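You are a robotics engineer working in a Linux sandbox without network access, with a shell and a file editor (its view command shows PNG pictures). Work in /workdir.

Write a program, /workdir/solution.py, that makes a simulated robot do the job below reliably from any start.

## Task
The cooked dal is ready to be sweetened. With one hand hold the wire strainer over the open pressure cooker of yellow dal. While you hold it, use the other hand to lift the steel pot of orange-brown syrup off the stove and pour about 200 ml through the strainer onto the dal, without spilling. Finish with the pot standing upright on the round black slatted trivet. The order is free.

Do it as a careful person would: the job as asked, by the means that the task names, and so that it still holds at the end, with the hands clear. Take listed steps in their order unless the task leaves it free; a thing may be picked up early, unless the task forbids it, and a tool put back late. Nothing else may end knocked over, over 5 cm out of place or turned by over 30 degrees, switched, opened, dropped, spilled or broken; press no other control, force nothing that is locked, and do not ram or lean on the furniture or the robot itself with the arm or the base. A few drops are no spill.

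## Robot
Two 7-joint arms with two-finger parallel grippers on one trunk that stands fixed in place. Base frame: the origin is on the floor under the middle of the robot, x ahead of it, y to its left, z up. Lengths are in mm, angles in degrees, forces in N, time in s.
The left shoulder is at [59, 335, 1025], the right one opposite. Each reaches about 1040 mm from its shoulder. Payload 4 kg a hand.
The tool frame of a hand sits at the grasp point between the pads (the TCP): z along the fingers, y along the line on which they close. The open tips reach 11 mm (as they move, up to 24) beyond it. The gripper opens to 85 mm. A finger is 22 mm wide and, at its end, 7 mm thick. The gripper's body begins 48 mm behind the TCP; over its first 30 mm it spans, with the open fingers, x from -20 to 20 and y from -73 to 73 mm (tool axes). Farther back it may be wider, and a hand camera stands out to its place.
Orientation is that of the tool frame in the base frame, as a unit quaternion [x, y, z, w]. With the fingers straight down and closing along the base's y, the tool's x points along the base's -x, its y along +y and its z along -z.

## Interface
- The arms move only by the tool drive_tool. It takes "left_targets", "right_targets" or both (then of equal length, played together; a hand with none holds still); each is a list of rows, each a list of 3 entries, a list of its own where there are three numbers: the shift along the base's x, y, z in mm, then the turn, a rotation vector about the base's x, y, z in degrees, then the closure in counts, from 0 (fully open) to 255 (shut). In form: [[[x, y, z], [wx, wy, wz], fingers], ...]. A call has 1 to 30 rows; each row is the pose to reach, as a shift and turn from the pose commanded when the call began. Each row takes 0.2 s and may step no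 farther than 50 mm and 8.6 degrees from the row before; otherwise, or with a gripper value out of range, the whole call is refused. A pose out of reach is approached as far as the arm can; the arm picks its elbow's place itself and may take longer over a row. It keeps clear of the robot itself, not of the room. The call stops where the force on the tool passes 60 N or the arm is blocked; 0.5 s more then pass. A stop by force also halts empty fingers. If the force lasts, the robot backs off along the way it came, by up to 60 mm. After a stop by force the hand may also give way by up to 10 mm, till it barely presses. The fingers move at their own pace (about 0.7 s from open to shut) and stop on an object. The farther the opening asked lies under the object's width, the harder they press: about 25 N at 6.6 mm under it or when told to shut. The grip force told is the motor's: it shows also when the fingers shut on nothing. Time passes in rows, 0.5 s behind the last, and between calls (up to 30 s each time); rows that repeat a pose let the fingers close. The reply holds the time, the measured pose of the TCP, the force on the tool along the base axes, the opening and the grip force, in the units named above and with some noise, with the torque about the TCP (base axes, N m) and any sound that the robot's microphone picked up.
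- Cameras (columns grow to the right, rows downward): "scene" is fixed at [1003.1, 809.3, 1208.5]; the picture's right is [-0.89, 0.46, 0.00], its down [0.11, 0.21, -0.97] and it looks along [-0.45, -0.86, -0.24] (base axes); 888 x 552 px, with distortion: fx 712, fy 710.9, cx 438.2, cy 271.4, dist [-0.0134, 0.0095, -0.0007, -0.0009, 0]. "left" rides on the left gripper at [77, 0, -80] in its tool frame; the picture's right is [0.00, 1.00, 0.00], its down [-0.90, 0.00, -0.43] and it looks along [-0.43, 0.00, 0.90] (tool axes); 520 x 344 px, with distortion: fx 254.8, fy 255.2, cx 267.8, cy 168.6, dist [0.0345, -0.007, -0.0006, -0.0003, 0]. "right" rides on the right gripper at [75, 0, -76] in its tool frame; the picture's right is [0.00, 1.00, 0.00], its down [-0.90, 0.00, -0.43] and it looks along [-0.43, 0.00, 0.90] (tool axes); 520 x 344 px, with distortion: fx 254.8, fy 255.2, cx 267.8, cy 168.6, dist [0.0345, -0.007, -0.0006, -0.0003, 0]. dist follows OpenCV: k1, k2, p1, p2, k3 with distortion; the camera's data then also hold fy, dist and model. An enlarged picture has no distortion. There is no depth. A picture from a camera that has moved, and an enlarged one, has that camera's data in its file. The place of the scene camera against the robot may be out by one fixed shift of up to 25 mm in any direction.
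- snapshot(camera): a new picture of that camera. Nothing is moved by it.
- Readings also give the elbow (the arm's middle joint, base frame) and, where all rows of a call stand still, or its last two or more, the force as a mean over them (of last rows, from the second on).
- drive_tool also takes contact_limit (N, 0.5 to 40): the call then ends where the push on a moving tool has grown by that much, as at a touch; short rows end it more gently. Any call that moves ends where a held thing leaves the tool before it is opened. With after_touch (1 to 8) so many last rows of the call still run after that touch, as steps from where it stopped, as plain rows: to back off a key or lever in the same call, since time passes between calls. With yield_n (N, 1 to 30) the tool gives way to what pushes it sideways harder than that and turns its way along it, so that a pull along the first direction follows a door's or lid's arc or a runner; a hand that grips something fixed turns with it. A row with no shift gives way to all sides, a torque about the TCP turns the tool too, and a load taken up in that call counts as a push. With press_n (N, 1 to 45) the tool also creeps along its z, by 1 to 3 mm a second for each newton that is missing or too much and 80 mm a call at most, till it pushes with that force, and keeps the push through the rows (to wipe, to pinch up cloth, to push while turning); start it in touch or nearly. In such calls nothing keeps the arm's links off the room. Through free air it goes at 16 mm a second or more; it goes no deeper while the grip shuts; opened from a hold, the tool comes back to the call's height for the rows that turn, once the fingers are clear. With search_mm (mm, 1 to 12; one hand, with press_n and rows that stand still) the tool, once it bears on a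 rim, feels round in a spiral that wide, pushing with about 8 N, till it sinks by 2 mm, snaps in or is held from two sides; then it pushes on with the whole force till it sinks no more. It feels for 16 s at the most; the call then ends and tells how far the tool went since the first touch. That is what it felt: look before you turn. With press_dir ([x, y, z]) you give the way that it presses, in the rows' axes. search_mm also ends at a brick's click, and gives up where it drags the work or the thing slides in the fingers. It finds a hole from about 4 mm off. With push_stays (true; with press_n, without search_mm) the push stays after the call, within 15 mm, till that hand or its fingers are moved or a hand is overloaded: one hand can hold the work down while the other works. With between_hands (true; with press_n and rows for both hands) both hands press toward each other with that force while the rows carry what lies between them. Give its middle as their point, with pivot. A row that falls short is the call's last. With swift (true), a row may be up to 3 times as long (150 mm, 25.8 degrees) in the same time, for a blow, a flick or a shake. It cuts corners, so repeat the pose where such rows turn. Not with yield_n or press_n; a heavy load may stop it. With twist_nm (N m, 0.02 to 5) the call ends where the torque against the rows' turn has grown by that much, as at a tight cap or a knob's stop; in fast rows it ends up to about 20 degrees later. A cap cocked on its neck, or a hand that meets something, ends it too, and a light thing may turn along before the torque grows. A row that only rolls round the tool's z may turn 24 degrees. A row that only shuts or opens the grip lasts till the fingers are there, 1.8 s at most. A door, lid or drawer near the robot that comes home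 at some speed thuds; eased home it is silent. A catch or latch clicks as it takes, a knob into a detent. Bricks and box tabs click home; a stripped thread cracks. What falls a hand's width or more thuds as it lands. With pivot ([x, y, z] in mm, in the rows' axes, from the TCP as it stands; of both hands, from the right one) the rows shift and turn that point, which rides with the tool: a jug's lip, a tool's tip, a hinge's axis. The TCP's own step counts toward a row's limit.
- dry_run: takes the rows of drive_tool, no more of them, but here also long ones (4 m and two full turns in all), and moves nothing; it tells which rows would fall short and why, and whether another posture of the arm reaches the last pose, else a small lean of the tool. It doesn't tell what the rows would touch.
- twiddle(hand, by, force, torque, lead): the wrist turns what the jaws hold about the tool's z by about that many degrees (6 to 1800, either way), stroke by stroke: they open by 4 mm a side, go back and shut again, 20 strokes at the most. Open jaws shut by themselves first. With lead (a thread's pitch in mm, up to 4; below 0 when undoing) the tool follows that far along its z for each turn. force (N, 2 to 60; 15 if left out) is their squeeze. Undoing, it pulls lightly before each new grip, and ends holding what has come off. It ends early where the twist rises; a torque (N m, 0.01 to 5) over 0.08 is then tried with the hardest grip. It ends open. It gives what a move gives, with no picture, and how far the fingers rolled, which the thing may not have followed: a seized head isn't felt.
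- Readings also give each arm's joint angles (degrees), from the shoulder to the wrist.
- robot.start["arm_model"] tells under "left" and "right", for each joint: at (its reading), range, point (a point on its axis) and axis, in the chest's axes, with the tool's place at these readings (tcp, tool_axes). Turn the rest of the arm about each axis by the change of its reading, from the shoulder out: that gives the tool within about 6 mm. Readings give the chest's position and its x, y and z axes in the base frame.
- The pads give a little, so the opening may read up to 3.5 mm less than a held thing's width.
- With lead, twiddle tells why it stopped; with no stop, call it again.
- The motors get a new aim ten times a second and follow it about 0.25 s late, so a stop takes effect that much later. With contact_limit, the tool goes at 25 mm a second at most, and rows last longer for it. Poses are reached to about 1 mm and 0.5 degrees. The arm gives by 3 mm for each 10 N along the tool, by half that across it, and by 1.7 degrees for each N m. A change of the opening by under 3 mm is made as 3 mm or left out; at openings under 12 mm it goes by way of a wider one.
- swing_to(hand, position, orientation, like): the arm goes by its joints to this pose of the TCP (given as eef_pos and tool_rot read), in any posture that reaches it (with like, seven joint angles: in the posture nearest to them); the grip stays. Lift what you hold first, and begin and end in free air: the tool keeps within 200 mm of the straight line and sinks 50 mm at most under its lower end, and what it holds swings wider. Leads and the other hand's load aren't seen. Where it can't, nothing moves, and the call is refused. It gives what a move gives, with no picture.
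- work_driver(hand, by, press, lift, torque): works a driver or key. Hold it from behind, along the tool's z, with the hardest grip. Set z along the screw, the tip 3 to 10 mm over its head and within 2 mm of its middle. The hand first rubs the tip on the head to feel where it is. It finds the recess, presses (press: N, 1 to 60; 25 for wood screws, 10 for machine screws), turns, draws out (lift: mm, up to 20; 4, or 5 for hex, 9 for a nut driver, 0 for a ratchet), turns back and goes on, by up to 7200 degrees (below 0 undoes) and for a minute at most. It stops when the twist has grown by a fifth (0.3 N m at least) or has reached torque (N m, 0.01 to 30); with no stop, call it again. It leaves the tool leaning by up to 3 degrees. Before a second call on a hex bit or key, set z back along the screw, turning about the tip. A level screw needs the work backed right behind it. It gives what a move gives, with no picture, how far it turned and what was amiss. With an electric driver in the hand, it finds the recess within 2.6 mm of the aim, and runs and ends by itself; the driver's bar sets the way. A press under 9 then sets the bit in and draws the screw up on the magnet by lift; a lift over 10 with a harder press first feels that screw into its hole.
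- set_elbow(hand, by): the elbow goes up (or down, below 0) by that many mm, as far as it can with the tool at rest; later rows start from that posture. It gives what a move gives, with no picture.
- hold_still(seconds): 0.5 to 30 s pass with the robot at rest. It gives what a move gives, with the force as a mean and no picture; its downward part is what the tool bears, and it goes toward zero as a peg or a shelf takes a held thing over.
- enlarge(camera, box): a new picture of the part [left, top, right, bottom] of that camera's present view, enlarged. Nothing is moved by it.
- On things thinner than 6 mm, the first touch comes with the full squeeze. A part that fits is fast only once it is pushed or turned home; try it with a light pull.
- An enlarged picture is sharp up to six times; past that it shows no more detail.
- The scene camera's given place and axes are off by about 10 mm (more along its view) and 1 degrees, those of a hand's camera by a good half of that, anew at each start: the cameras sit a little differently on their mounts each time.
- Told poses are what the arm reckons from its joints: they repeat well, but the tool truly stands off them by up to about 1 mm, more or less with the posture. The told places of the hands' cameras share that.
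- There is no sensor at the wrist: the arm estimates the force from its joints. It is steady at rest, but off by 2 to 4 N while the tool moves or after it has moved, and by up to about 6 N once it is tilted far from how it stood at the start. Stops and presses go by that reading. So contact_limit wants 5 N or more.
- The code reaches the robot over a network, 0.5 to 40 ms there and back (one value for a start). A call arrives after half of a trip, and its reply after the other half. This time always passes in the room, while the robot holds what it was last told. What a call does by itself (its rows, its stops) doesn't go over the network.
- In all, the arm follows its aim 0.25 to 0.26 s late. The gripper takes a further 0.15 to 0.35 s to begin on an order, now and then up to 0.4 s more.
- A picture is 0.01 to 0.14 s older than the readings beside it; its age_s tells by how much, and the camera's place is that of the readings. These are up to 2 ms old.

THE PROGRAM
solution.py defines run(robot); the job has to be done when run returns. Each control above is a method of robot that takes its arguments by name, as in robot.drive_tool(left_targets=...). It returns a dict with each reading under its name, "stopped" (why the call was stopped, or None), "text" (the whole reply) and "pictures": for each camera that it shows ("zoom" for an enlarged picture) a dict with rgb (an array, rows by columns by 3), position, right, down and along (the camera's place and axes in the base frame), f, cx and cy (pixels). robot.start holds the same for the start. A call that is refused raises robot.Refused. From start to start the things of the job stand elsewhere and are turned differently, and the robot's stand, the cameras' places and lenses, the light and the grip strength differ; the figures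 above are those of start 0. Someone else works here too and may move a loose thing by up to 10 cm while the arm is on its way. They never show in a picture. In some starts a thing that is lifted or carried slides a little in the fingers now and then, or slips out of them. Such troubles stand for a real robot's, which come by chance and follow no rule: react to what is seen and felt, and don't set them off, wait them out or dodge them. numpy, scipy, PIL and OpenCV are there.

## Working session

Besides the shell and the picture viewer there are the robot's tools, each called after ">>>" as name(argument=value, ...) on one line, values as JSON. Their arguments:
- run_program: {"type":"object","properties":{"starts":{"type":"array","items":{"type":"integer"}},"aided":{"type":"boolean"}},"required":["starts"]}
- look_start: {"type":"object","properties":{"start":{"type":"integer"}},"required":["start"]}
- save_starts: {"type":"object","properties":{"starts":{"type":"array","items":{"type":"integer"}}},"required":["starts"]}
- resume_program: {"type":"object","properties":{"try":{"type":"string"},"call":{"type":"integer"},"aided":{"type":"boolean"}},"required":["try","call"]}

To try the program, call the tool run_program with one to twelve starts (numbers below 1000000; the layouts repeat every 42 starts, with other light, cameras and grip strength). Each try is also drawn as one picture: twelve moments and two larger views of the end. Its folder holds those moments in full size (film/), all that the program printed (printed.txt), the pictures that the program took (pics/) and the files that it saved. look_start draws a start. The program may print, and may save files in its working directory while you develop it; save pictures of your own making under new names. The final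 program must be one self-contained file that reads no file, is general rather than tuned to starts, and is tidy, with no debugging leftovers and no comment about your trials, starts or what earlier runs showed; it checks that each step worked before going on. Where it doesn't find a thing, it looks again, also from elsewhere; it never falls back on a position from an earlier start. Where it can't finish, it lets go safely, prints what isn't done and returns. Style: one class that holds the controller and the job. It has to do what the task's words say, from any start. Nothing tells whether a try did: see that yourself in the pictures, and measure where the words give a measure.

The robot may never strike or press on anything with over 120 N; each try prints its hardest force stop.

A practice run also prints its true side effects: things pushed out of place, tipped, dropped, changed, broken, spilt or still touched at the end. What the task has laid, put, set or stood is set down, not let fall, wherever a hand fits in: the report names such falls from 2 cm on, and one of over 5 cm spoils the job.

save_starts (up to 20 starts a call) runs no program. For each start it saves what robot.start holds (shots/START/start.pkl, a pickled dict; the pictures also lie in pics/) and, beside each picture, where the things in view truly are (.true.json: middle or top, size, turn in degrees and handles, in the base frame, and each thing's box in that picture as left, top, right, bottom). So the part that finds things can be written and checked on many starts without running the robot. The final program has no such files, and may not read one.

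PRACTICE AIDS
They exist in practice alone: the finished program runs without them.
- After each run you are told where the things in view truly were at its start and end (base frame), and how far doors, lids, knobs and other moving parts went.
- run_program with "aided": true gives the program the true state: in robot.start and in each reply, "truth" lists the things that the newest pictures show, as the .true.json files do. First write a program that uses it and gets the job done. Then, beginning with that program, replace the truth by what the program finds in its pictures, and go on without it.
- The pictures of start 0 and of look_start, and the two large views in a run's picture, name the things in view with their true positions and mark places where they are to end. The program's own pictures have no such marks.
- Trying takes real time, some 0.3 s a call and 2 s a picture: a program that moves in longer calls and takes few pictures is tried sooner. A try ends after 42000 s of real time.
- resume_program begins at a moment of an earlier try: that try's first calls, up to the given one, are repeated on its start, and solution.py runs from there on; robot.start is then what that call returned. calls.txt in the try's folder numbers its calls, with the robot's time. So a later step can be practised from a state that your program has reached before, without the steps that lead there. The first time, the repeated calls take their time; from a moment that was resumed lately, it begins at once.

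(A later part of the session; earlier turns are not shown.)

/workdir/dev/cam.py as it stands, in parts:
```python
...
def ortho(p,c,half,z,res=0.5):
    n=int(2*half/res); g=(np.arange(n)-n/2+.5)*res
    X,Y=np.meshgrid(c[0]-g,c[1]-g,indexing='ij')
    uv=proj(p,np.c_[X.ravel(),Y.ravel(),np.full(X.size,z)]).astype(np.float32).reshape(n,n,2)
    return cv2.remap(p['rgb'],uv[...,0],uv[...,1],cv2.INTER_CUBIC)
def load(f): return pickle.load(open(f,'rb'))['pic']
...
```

```bash
cd /workdir; ls; ls dev runs; cat dev/part_geo.py; cat dev/collect.py
```

```text
dev
pics
runs
shots
solution.py
start0
dev:
a1.py
a2.py
a3.py
a4.py
base.py
cam.py
collect.py
e1.py
e2.py
e3.py
e4.py
e5.py
e6.py
e7.py
geo.py
kin.py
m0.png
m1.png
m2.png
m3.png
mont.py
o.png
o2.png
part_geo.py
tab.py

runs:
003_start0
004_start0
005_start3
005_start37
006_start1
006_start2
006_start4
006_start5
006_start6
006_start7
006_start8
006_start9
007_start0
008_start4
008_start5
009_start5
010_start0
010_start12
010_start21
010_start3
010_start31
010_start33
010_start35
010_start8
import cv2
import numpy as np
from scipy.ndimage import gaussian_filter1d, map_coordinates, maximum_filter
from scipy.optimize import brentq, least_squares
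from scipy.spatial.transform import Rotation

UP = np.array([0.0, 0.0, 1.0])


def unit(v):
    return v / np.linalg.norm(v, axis=-1, keepdims=True)


def toward(azimuth):
    a = np.radians(azimuth)
    return np.array([np.cos(a), np.sin(a), 0.0])


def bearing(v):
    return np.degrees(np.arctan2(v[1], v[0]))


def wrap(angle):
    return (angle + 180.0) % 360.0 - 180.0


def rigid(position, rotation):
    pose = np.eye(4)
    pose[:3, :3], pose[:3, 3] = rotation, position
    return pose


def frame(position=(0, 0, 0), yaw=0.0, pitch=0.0, roll=0.0):
    """A pose whose x axis heads along yaw and dips by pitch."""
    return rigid(position, Rotation.from_euler("ZYX", [yaw, pitch, roll], degrees=True).as_matrix())


def nudge(step):
    """A small pose change from three shifts (mm) and a rotation vector (degrees)."""
    return rigid(step[:3], Rotation.from_rotvec(step[3:], degrees=True).as_matrix())


def shifted(pose, by):
    return rigid(pose[:3, 3] + by, pose[:3, :3])


def apply(pose, points):
    return np.asarray(points, float) @ pose[:3, :3].T + pose[:3, 3]


def rotation_vector(rotation):
    return Rotation.from_matrix(rotation).as_rotvec(degrees=True)


def tilt_of(pose):
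    return np.degrees(np.arccos(np.clip(pose[2, 2], -1, 1)))
import pickle, time
class Job:
    def __init__(self, robot):
        self.robot=robot; self.state=robot.start; self.grip={'left':0,'right':0}; self.arm={}; self.mount={}
        for hand,m in robot.start['arm_model'].items():
            p=np.array(m['point']); self.arm[hand]=(p[1]+robot.start['chest position'],np.linalg.norm(p[3]-p[1]),np.linalg.norm(p[5]-p[3]),np.linalg.norm(m['tcp']-p[5]))
            c=robot.start['pictures'][hand]; self.mount[hand]=np.linalg.inv(self.tool(hand))@rigid(c['position'],np.column_stack([c['right'],c['down'],c['along']]))
    def tool(self,hand): return rigid(self.state[hand+'_eef_pos'],Rotation.from_quat(self.state[hand+'_tool_rot']).as_matrix())
    def twist(self,hand,pose):
        s,_,_,l3=self.arm[hand]; out=pose[:3,3]-l3*pose[:3,2]-s
        return bearing(out), wrap(self.camera_bearing(pose)-bearing(out))
    def camera_bearing(self,pose):
        z=pose[:3,2]; k=np.cross(z,-UP); n=np.linalg.norm(k)
        return bearing(Rotation.from_rotvec(k/max(n,1e-9)*np.arctan2(n,-z[2])).apply(pose[:3,0]))
    def move(self,hand,goal,step=48,turn=8.2):
        a=self.tool(hand); (b0,t0),(b1,t1)=self.twist(hand,a),self.twist(hand,goal); yaw=wrap(b1-b0)+t1-t0
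        rest=rotation_vector(frame(yaw=-yaw)[:3,:3]@goal[:3,:3]@a[:3,:3].T); d=goal[:3,3]-a[:3,3]
        n=int(max(np.linalg.norm(d)/step,np.hypot(yaw,np.linalg.norm(rest))*1.03/turn))+1
        path=[rigid(a[:3,3]+t*d,frame(yaw=t*yaw)[:3,:3]@Rotation.from_rotvec(t*rest,degrees=True).as_matrix()@a[:3,:3]) for t in np.arange(1,n+1)/n]+[goal]
        while path:
            c,path=path[:20],path[20:]
            rows=[[list(p[:3,3]-a[:3,3]),list(rotation_vector(p[:3,:3]@a[:3,:3].T)),self.grip[hand]] for p in c]
            self.state=self.robot.drive_tool(**{hand+'_targets':rows}); a=c[-1]
        e=np.linalg.inv(goal)@self.tool(hand); err=np.linalg.norm(e[:3,3]),np.linalg.norm(rotation_vector(e[:3,:3]))
        if err[0]>4 or err[1]>1.5 or self.state['stopped']: print('OFF',hand,np.round(err,1),self.state['stopped'],self.state[hand+'_joint angles'])
    def vantage(self,hand,target,azimuth,dip,distance,roll):
        f=frame(target,azimuth,dip,roll)@frame((-distance,0,0),pitch=10)
        cam=rigid(f[:3,3],np.column_stack([-f[:3,1],-f[:3,2],f[:3,0]])); pose=cam@np.linalg.inv(self.mount[hand])
        s,l1,l2,l3=self.arm[hand]; out=pose[:3,3]-l3*pose[:3,2]-s; r=np.linalg.norm(out)
        return shifted(pose,out*(np.clip(r,320,700)/r-1))
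    def shot(self,hand,tag,target=None,half=None):
        box=None
        if target is not None:
            c=self.robot.start['pictures'][hand]; v=apply(np.linalg.inv(self.tool(hand)@self.mount[hand]),target); u=c['cx']+c['f']*v[0]/v[2]; w=c['cy']+c['f']*v[1]/v[2]; h=min(half*c['f']/v[2],171)
            u=np.clip(u,1.51*h,520-1.51*h); w=np.clip(w,h,344-h); box=[int(x) for x in (u-1.51*h,w-h,u+1.51*h,w+h)]
        r=self.robot.enlarge(camera=hand,box=box) if box else self.robot.snapshot(camera=hand)
        self.log.append(dict(tag=tag,hand=hand,pic=list(r['pictures'].values())[0],tool=self.tool(hand),truth=r.get('truth'),q=self.state[hand+'_joint angles']))
def run(robot):
    j=Job(robot); j.log=[]; T={t['name']:t for t in robot.start['truth']}; t0=time.time()
    st=T['wire strainer']; ring=np.array(st['centre'])-58*toward(st['yaw']); ring[2]=849
    ck=T['pressure cooker']; bowl=np.array(ck['centre'])-64*toward(ck['yaw']); bowl[2]=916
    pot=np.array(T['steel pot']['centre']); pot[2]=1019
    j.move('right',j.vantage('right',[560,-260,900],0,78,430,-140)); j.shot('right','over0')
    j.move('right',j.vantage('right',[850,0,1000],22,50,400,-70)); j.shot('right','over1')
    az=bearing(pot-j.arm['right'][0])
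    for k,(a,dip,dist,roll) in enumerate([(-10,58,290,-75),(10,45,280,75),(0,55,270,0)]):
        j.move('right',j.vantage('right',pot,az+a,dip,dist,roll)); j.shot('right',f'pot{k}',pot-[0,0,10],115)
    j.move('right',j.vantage('right',bowl,bearing(bowl-j.arm['right'][0]),85,380,0)); j.shot('right','cooker')
    j.move('left',j.vantage('left',[560,220,830],0,78,470,140)); j.shot('left','over0')
    mid=ring+58*toward(st['yaw']); az=bearing(mid-j.arm['left'][0])
    for k,(dip,dist,roll) in enumerate([(72,320,140),(65,300,50),(88,300,-50)]):
        j.move('left',j.vantage('left',mid,az,dip,dist,roll)); j.shot('left',f'str{k}')
    tri=np.array(T['trivet']['centre']); j.move('left',j.vantage('left',tri,-55,45,360,0)); j.shot('left','watch',tri+[0,0,50],190)
    pickle.dump(j.log,open('log.pkl','wb')); print('real',round(time.time()-t0))
```

```bash
cd /workdir; cat dev/geo.py; cat dev/cam.py; cat dev/kin.py; cat dev/tab.py
```

```text
def Rz(a): return Rot.from_euler('z',a,degrees=True).as_matrix()
def Ry(a): return Rot.from_euler('y',a,degrees=True).as_matrix()
def dirv(a): return np.array([np.cos(np.radians(a)),np.sin(np.radians(a)),0])
def pot_grip(phi,gam,dep,s0=7):
    f,g=np.radians([phi,gam]); u=np.array([np.cos(f),0,-np.sin(f)]); n=np.array([np.sin(f),0,np.cos(f)]); t=np.array([0,1.,0])
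    z=np.cos(g)*u+np.sin(g)*t; x=-np.sin(g)*u+np.cos(g)*t
    T=np.array([-90,0,-1.])+dep*u+s0*t
    w=18.5*np.sin(f)-4*np.cos(f)+1.5
    return T-24*z+11*x+n*w/2, np.column_stack([x,np.cross(z,x),z]), u
import numpy as np, cv2, pickle
def KD(p):
    K=np.array([[p['f'],0,p['cx']],[0,p.get('fy',p['f']),p['cy']],[0,0,1.]])
    return K,np.array(p.get('dist',np.zeros(5)),float)
def proj(p,P):
    P=np.atleast_2d(np.array(P,float)); K,D=KD(p)
    A=np.array([p['right'],p['down'],p['along']]); c=(P-p['position'])@A.T
    return cv2.projectPoints(c,np.zeros(3),np.zeros(3),K,D)[0][:,0]
def ray(p,uv):
    K,D=KD(p); n=cv2.undistortPoints(np.atleast_2d(np.array(uv,float))[:,None],K,D)[:,0]
    A=np.array([p['right'],p['down'],p['along']]); return np.c_[n,np.ones(len(n))]@A
def onz(p,uv,z):
    r=ray(p,uv); return p['position']+r*((z-p['position'][2])/r[:,2:3])
def ortho(p,c,half,z,res=0.5):
    n=int(2*half/res); g=(np.arange(n)-n/2+.5)*res
    X,Y=np.meshgrid(c[0]-g,c[1]-g,indexing='ij')
    uv=proj(p,np.c_[X.ravel(),Y.ravel(),np.full(X.size,z)]).astype(np.float32).reshape(n,n,2)
    return cv2.remap(p['rgb'],uv[...,0],uv[...,1],cv2.INTER_CUBIC)
def load(f): return pickle.load(open(f,'rb'))['pic']
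def circle(c,r,z,n=72):
    a=np.linspace(0,2*np.pi,n,endpoint=False); return np.c_[c[0]+r*np.cos(a),c[1]+r*np.sin(a),np.full(n,z)]
import numpy as np, pickle
from scipy.spatial.transform import Rotation as Rot
def fk(m,q,chest=np.array([0,0,1024.8])):
    R=np.eye(3); t=np.zeros(3); pts=[]; axs=[]
    for a,p,at,x in zip(m['axis'],m['point'],m['at'],q):
        a=np.array(a);p=np.array(p); pts.append(R@p+t+chest); axs.append(R@a)
        r=Rot.from_rotvec(a/np.linalg.norm(a)*np.radians(x-at)).as_matrix()
        t=t+R@(p-r@p); R=R@r
    return R@np.array(m['tcp'])+t+chest, R@np.array(m['tool_axes']).T, np.array(pts), np.array(axs)
if __name__=='__main__':
    m=pickle.load(open('shots/0/start.pkl','rb'))['arm_model']['right']
    for q in ([27.6,62.3,27.5,19.8,-28.7,65.2,-82.9],[24.3,67.8,27.8,4.3,-28.7,75.2,-87.4],[30.5,51.3,28.2,32.2,-27.8,65.0,-79.9]):
        p,R,pts,_=fk(m,q); print(p.round(1),R[:,2].round(3),np.linalg.norm(pts[5]-pts[1]),np.linalg.norm(p-pts[5]))
import pickle,json,glob,numpy as np
for i in range(40):
    s=pickle.load(open(f'shots/{i}/start.pkl','rb'))
    T={}
    for f in glob.glob(f'shots/{i}/pics/*.true.json'):
        for t in json.load(open(f))['things']: T[t['name']]=t
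    print(i,'cam',s['pictures']['scene']['position'],'L',s['left_eef_pos'],'R',s['right_eef_pos'],'chest',s['chest position'][2])
    for n in sorted(T):
        t=T[n]; print('    ',n[:8],*[str(v).replace('.0','') for k,v in t.items() if k not in('name','box','tilt')])
```

```bash
cd /workdir; cat dev/mont.py; python3 - <<'E'
import pickle,numpy as np,cv2
for s in (0,3,8,12,21,31,33,35):
    L=pickle.load(open(f'runs/010_start{s}/log.pkl','rb'))
    ims=[]
    for e in L:
        im=e['pic']['rgb'].copy(); 
        im=cv2.resize(im,(520,344)); cv2.putText(im,e['hand'][0]+' '+e['tag'],(5,20),0,.7,(255,255,0),2); ims.append(im)
        if s in(0,): print(e['hand'],e['tag'],e['q'])
    ims.append(cv2.resize(pickle.load(open(f'shots/{s}/start.pkl','rb'))['pictures']['scene']['rgb'],(520,344)))
    M=np.vstack([np.hstack(ims[i:i+3]) for i in range(0,12,3)])
    cv2.imwrite(f'dev/c{s}.png',M[...,::-1])
E
```

```text
import pickle,numpy as np,cv2
for g in range(4):
    ims=[]
    for i in range(g*10,g*10+10):
        s=pickle.load(open(f'shots/{i}/start.pkl','rb'))
        p=s['pictures']
        a=cv2.resize(p['scene']['rgb'],(555,345),interpolation=cv2.INTER_AREA)[:344]
        a=a.copy();cv2.putText(a,str(i),(5,25),0,0.9,(255,0,0),2)
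        ims.append(a)
    ims+= [ims[0]*0]*2
    M=np.vstack([np.hstack(ims[r*3:r*3+3]) for r in range(4)])
    cv2.imwrite(f'dev/m{g}.png',M[...,::-1])
right over0 [2.0, 26.0, 10.2, 38.0, -15.9, 116.7, 141.0]
right over1 [14.2, 18.4, 11.1, 70.3, -36.6, 56.4, 103.5]
right pot0 [21.4, 42.9, 15.2, 36.2, -27.9, 66.9, 83.1]
right pot1 [27.7, 46.8, 25.6, 27.0, -25.4, 74.5, 50.2]
right pot2 [38.3, 37.1, 29.8, 61.7, -32.4, 36.2, 19.8]
right cooker [46.3, 6.4, 42.8, 77.3, -7.0, 77.5, 6.4]
left over0 [-8.9, 24.6, -23.3, 48.6, -0.2, 106.4, 128.6]
left str0 [-24.4, 13.9, -24.6, 88.0, -5.0, 74.7, 151.6]
left str1 [-38.6, -9.0, -10.2, 130.6, -46.7, 46.0, 119.0]
left str2 [-102.5, -45.8, -72.6, 98.0, -41.5, 79.9, -11.7]
left watch [-175.2, -57.9, -104.9, 108.4, -94.8, 117.4, 144.0]
```

View /workdir/dev/c0.png

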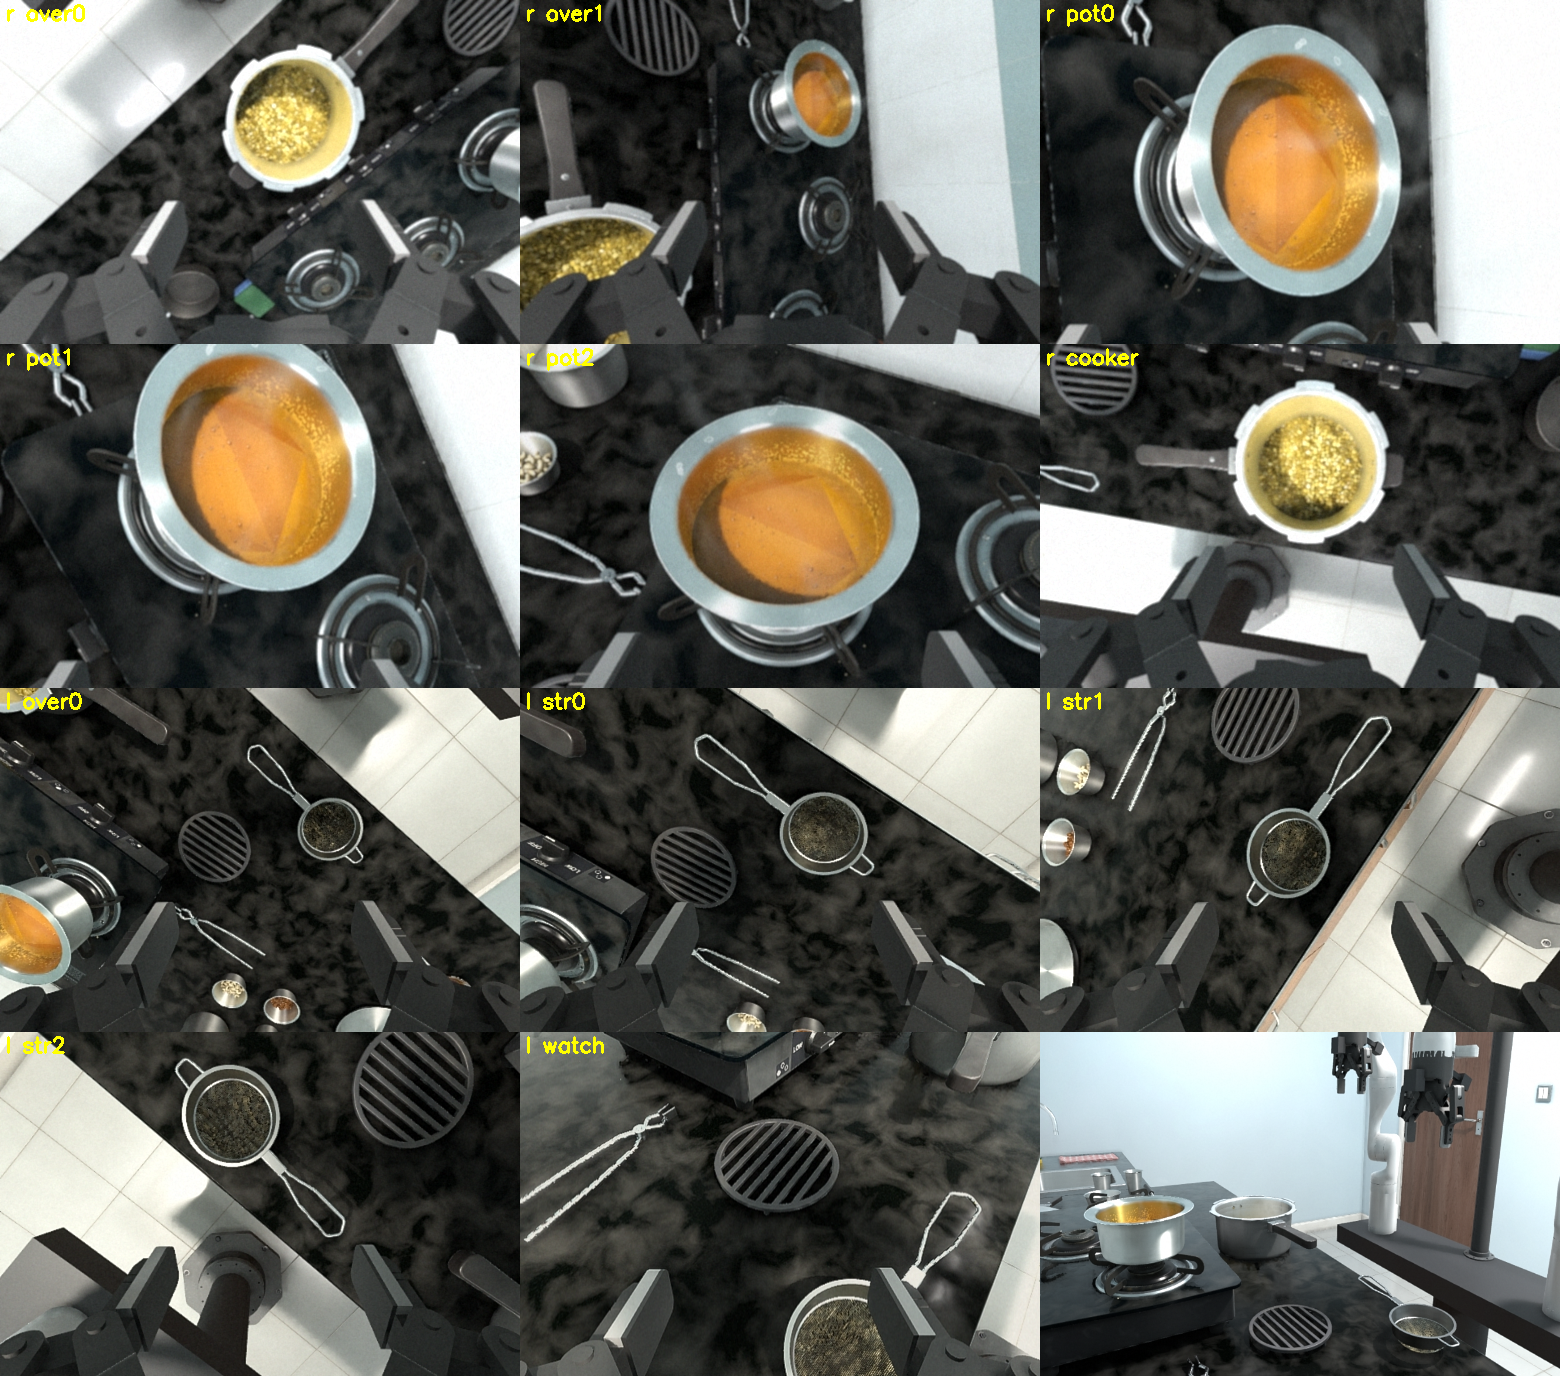

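View /workdir/dev/c21.png

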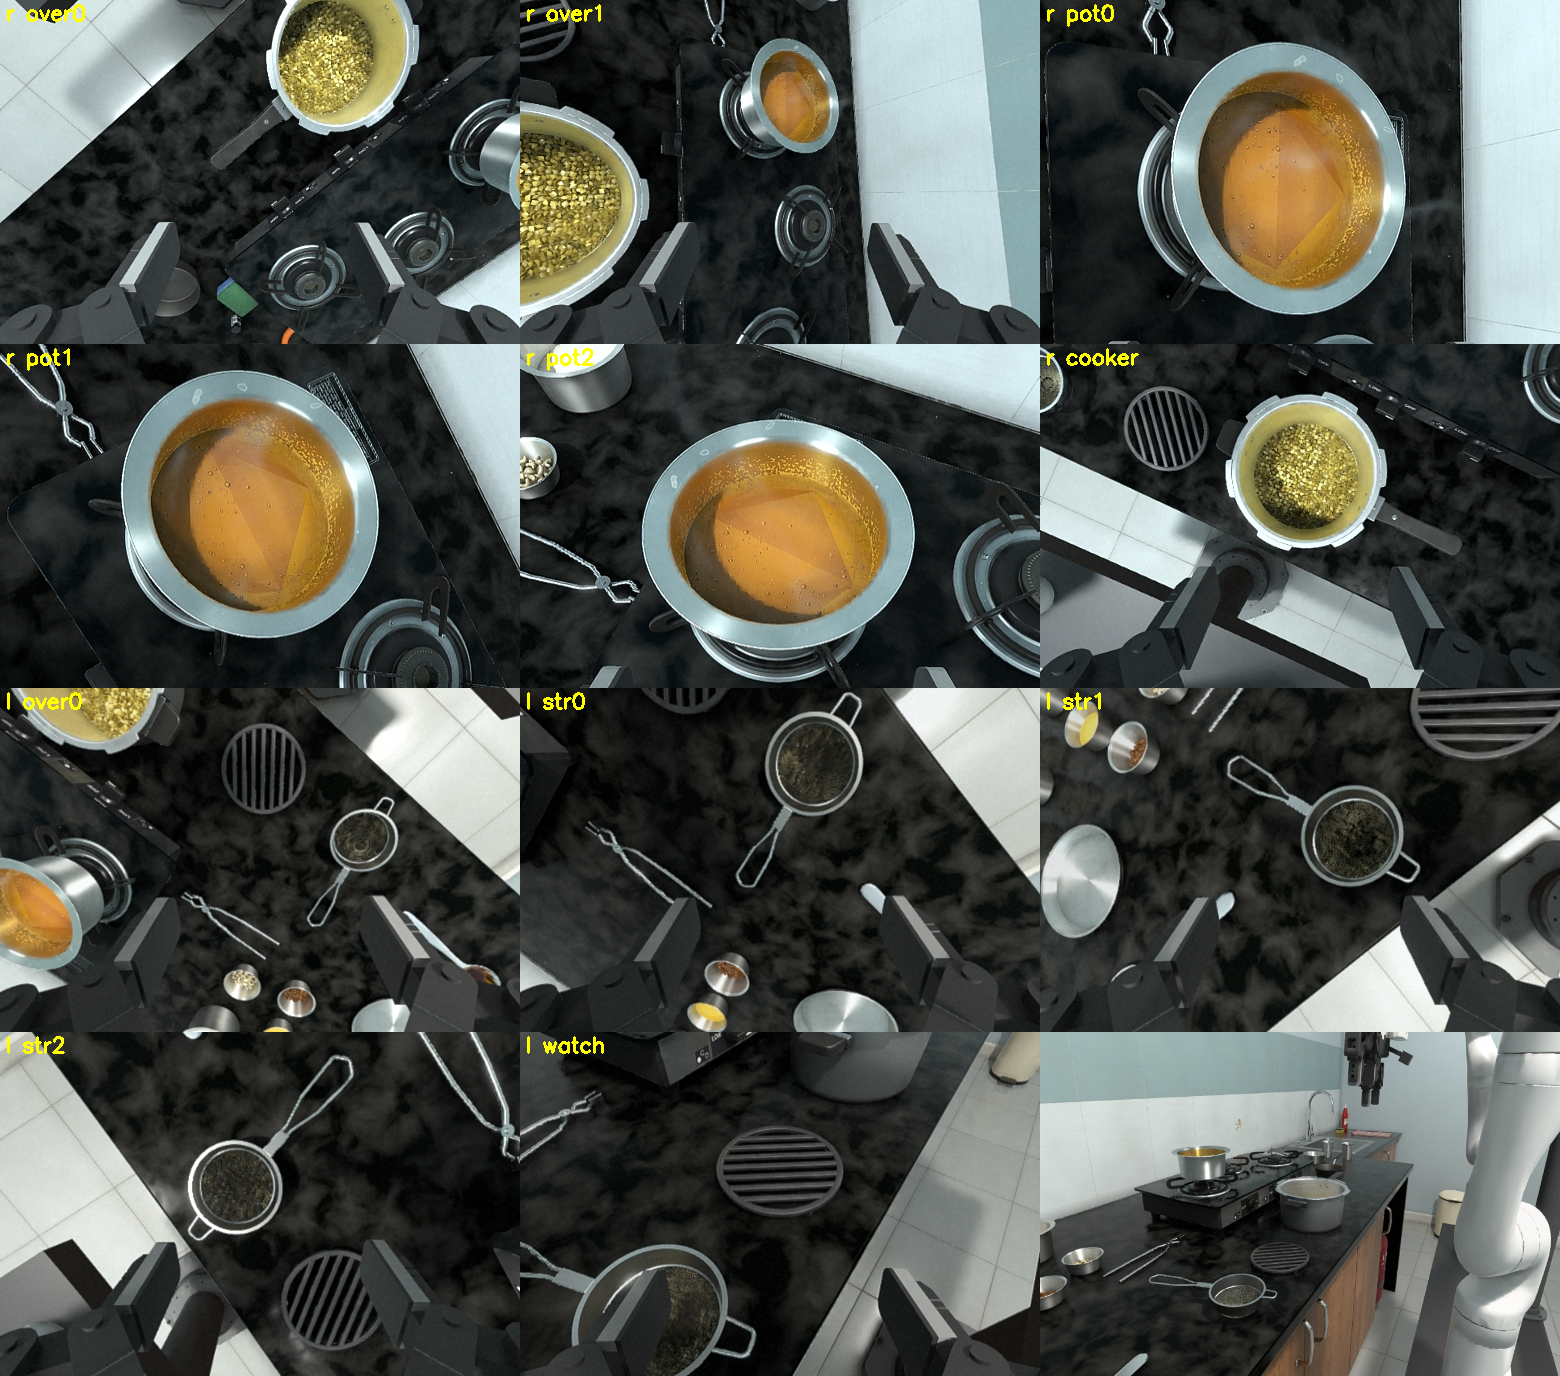

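```bash
cd /workdir; python3 - <<'E'
import pickle,numpy as np,cv2
ims=[]
for s in (0,3,8,12,21,31,33,35):
    L=pickle.load(open(f'runs/010_start{s}/log.pkl','rb'))
    e=[e for e in L if e['tag']=='pot2'][0]
    ims.append(cv2.resize(e['pic']['rgb'][20:320,90:430],None,fx=1.5,fy=1.5,interpolation=cv2.INTER_CUBIC))
ims.append(ims[0]*0)
M=np.vstack([np.hstack(ims[i:i+3]) for i in range(0,9,3)])
cv2.imwrite(f'dev/o.png',M[...,::-1])
E
```

```text
(no output)
```

View /workdir/dev/o.png

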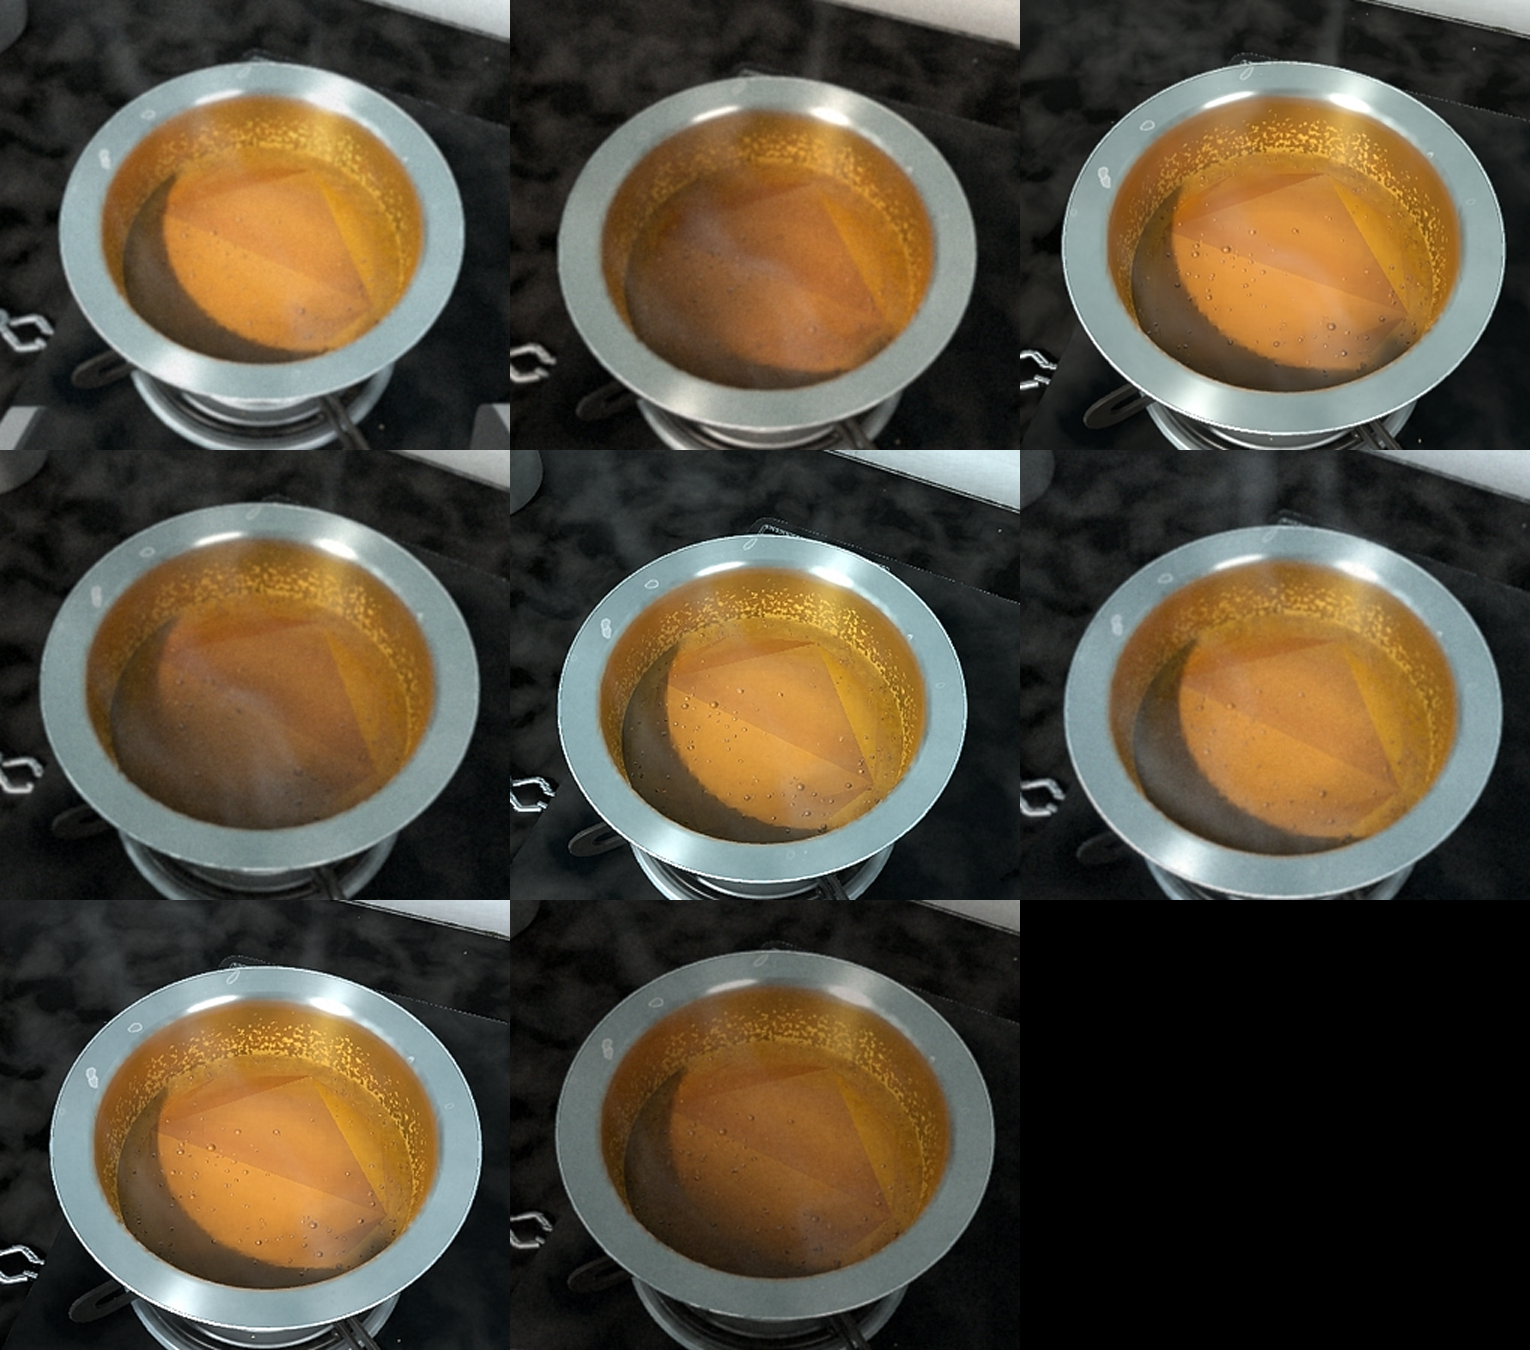

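```bash
cd /workdir; python3 - <<'E'
import pickle,numpy as np
for s in (0,21):
    L=pickle.load(open(f'runs/010_start{s}/log.pkl','rb'))
    for e in L[:3]+L[6:8]:
        print(e['tag'],{k:v for k,v in e['pic'].items() if k not in('rgb','position','right','down','along')},e['pic']['rgb'].shape)
    for t in L[0]['truth']+L[6]['truth']: print(t)
S=pickle.load(open('shots/0/start.pkl','rb'))
print(S.keys()); print(S['arm_model']['left'])
E
python3 - <<'E'
import sys; sys.path.insert(0,'/workdir/dev')
from cam import *
import pickle
ims=[]
for s in (0,3,8,21):
    L=pickle.load(open(f'/workdir/runs/010_start{s}/log.pkl','rb'))
    e=[e for e in L if e['tag']=='cooker'][0]
    t=[t for t in e['truth'] if 'cooker' in t['name']][0]
    ims.append(ortho(e['pic'],t['centre'],250,905,0.7))
cv2.imwrite('/workdir/dev/o.png',np.vstack([np.hstack(ims[:2]),np.hstack(ims[2:])])[...,::-1])
E
```

```text
over0 {'f': 254.8, 'cx': 267.8, 'cy': 168.6, 'fy': 255.2, 'dist': array([ 0.0345, -0.007 , -0.0006, -0.0003,  0.    ]), 'model': 'radial', 'age_s': 0.054} (344, 520, 3)
over1 {'f': 254.8, 'cx': 267.8, 'cy': 168.6, 'fy': 255.2, 'dist': array([ 0.0345, -0.007 , -0.0006, -0.0003,  0.    ]), 'model': 'radial', 'age_s': 0.041} (344, 520, 3)
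pot0 {'f': 442.9, 'cx': 204.7, 'cy': 270.6, 'age_s': 0.033} (347, 520, 3)
over0 {'f': 254.8, 'cx': 267.8, 'cy': 168.6, 'fy': 255.2, 'dist': array([ 0.0345, -0.007 , -0.0006, -0.0003,  0.    ]), 'model': 'radial', 'age_s': 0.035} (344, 520, 3)
str0 {'f': 254.8, 'cx': 267.8, 'cy': 168.6, 'fy': 255.2, 'dist': array([ 0.0345, -0.007 , -0.0006, -0.0003,  0.    ]), 'model': 'radial', 'age_s': 0.043} (344, 520, 3)
{'name': 'wire strainer', 'centre': [507.0, 272.0, 824.0], 'size': [278.0, 106.0, 49.0], 'yaw': -95.0, 'tilt': 0, 'foot_top_z': [800.0, 849.0]}
{'name': 'steel pot', 'centre': [919.0, 50.0, 982.0], 'size': [180.0, 180.0, 74.0], 'yaw': -90.0, 'tilt': 0, 'foot_top_z': [945.0, 1019.0]}
{'name': 'pressure cooker', 'centre': [585.0, -170.0, 858.0], 'size': [423.0, 238.0, 116.0], 'yaw': 97.0, 'tilt': 0, 'foot_top_z': [800.0, 916.0], 'handles': [[569.0, -35.0, 892.0]]}
{'name': 'trivet', 'centre': [695.0, 188.0, 808.0], 'size': [153.0, 153.0, 15.0], 'yaw': -85.0, 'tilt': 0, 'foot_top_z': [800.0, 815.0]}
{'name': 'wire strainer', 'centre': [507.0, 272.0, 824.0], 'size': [278.0, 106.0, 49.0], 'yaw': -95.0, 'tilt': 0, 'foot_top_z': [800.0, 849.0]}
{'name': 'steel pot', 'centre': [919.0, 50.0, 982.0], 'size': [180.0, 180.0, 74.0], 'yaw': -90.0, 'tilt': 0, 'foot_top_z': [945.0, 1019.0]}
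{'name': 'pressure cooker', 'centre': [585.0, -170.0, 858.0], 'size': [423.0, 238.0, 116.0], 'yaw': 97.0, 'tilt': 0, 'foot_top_z': [800.0, 916.0], 'handles': [[569.0, -35.0, 892.0]]}
{'name': 'trivet', 'centre': [695.0, 188.0, 808.0], 'size': [153.0, 153.0, 15.0], 'yaw': -85.0, 'tilt': 0, 'foot_top_z': [800.0, 815.0]}
{'name': 'rear burner knob', 'centre': [770.0, -175.0, 855.0], 'handles': [[760.0, -175.0, 855.0]], 'moves': 'turns', 'axis': [-1.0, 0.0, 0.0], 'pivot': [780.0, -175.0, 855.0], 'now': 0.0, 'shut_open': [0.0, 170.0]}
{'name': 'right burner knob', 'centre': [770.0, -340.0, 855.0], 'handles': [[760.0, -340.0, 855.0]], 'moves': 'turns', 'axis': [-1.0, 0.0, 0.0], 'pivot': [780.0, -340.0, 855.0], 'now': 0.0, 'shut_open': [0.0, 170.0]}
over0 {'f': 254.8, 'cx': 267.8, 'cy': 168.6, 'fy': 255.2, 'dist': array([ 0.0345, -0.007 , -0.0006, -0.0003,  0.    ]), 'model': 'radial', 'age_s': 0.019} (344, 520, 3)
over1 {'f': 254.8, 'cx': 267.8, 'cy': 168.6, 'fy': 255.2, 'dist': array([ 0.0345, -0.007 , -0.0006, -0.0003,  0.    ]), 'model': 'radial', 'age_s': 0.031} (344, 520, 3)
pot0 {'f': 444.0, 'cx': 259.4, 'cy': 251.2, 'age_s': 0.029} (347, 520, 3)
over0 {'f': 254.8, 'cx': 267.8, 'cy': 168.6, 'fy': 255.2, 'dist': array([ 0.0345, -0.007 , -0.0006, -0.0003,  0.    ]), 'model': 'radial', 'age_s': 0.029} (344, 520, 3)
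str0 {'f': 254.8, 'cx': 267.8, 'cy': 168.6, 'fy': 255.2, 'dist': array([ 0.0345, -0.007 , -0.0006, -0.0003,  0.    ]), 'model': 'radial', 'age_s': 0.043} (344, 520, 3)
{'name': 'wire strainer', 'centre': [546.0, 400.0, 824.0], 'size': [278.0, 106.0, 49.0], 'yaw': 16.0, 'tilt': 0, 'foot_top_z': [800.0, 849.0]}
{'name': 'steel pot', 'centre': [869.0, 50.0, 982.0], 'size': [180.0, 180.0, 74.0], 'yaw': -90.0, 'tilt': 0, 'foot_top_z': [945.0, 1019.0]}
{'name': 'pressure cooker', 'centre': [550.0, -164.0, 858.0], 'size': [423.0, 238.0, 116.0], 'yaw': -90.0, 'tilt': 0, 'foot_top_z': [800.0, 916.0], 'handles': [[550.0, -300.0, 892.0]]}
{'name': 'trivet', 'centre': [515.0, 172.0, 808.0], 'size': [153.0, 153.0, 15.0], 'yaw': 38.0, 'tilt': 0, 'foot_top_z': [800.0, 815.0]}
{'name': 'right burner knob', 'centre': [720.0, -340.0, 855.0], 'handles': [[710.0, -340.0, 855.0]], 'moves': 'turns', 'axis': [-1.0, 0.0, 0.0], 'pivot': [730.0, -340.0, 855.0], 'now': 0.0, 'shut_open': [0.0, 170.0]}
{'name': 'rear burner knob', 'centre': [720.0, -175.0, 855.0], 'handles': [[710.0, -175.0, 855.0]], 'moves': 'turns', 'axis': [-1.0, 0.0, 0.0], 'pivot': [730.0, -175.0, 855.0], 'now': 0.0, 'shut_open': [0.0, 170.0]}
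{'name': 'wire strainer', 'centre': [546.0, 400.0, 824.0], 'size': [278.0, 106.0, 49.0], 'yaw': 16.0, 'tilt': 0, 'foot_top_z': [800.0, 849.0]}
{'name': 'steel pot', 'centre': [869.0, 50.0, 982.0], 'size': [180.0, 180.0, 74.0], 'yaw': -90.0, 'tilt': 0, 'foot_top_z': [945.0, 1019.0]}
{'name': 'pressure cooker', 'centre': [550.0, -164.0, 858.0], 'size': [423.0, 238.0, 116.0], 'yaw': -90.0, 'tilt': 0, 'foot_top_z': [800.0, 916.0], 'handles': [[550.0, -300.0, 892.0]]}
{'name': 'trivet', 'centre': [515.0, 172.0, 808.0], 'size': [153.0, 153.0, 15.0], 'yaw': 38.0, 'tilt': 0, 'foot_top_z': [800.0, 815.0]}
{'name': 'rear burner knob', 'centre': [720.0, -175.0, 855.0], 'handles': [[710.0, -175.0, 855.0]], 'moves': 'turns', 'axis': [-1.0, 0.0, 0.0], 'pivot': [730.0, -175.0, 855.0], 'now': 0.0, 'shut_open': [0.0, 170.0]}
{'name': 'left burner knob', 'centre': [720.0, -10.0, 855.0], 'handles': [[710.0, -10.0, 855.0]], 'moves': 'turns', 'axis': [-1.0, 0.0, 0.0], 'pivot': [730.0, -10.0, 855.0], 'now': 0.0, 'shut_open': [0.0, 170.0]}
dict_keys(['stopped', 'text', 'clock', 'left_eef_pos', 'left_tool_rot', 'left_force', 'left_wrist_torque', 'left_gripper_width', 'left_grasp_force', 'left_joint angles', 'left_elbow', 'right_eef_pos', 'right_tool_rot', 'right_force', 'right_wrist_torque', 'right_gripper_width', 'right_grasp_force', 'right_joint angles', 'right_elbow', 'chest position', 'chest axes', 'pictures', 'arm_model'])
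{'at': [-7.73, 9.8, -32.47, 82.82, 5.21, 88.92, 155.49], 'range': [[-175.0, 175.0], [-126.0, 126.0], [-175.0, 175.0], [2.0, 145.0], [-175.0, 175.0], [-117.0, 117.0], [-175.0, 175.0]], 'point': [[60.0, 330.0, -128.4], [59.3, 335.3, 0.0], [93.9, 346.5, 207.3], [126.8, 345.5, 415.2], [313.8, 253.4, 411.7], [410.2, 209.4, 409.7], [410.0, 209.2, 242.2]], 'axis': [[0.0, 0.0, -1.0], [-0.1344, 0.9909, 0.0], [0.1687, 0.0229, 0.9854], [0.4108, 0.9071, -0.0914], [0.91, -0.4141, -0.0194], [0.4141, 0.9102, -0.0006], [-0.0008, -0.0003, -1.0]], 'slides': [False, False, False, False, False, False, False], 'tcp': [409.8, 209.1, 100.2], 'tool_axes': [[-1.0, -0.0008, 0.0008], [-0.0008, 1.0, -0.0003], [-0.0008, -0.0003, -1.0]]}
```

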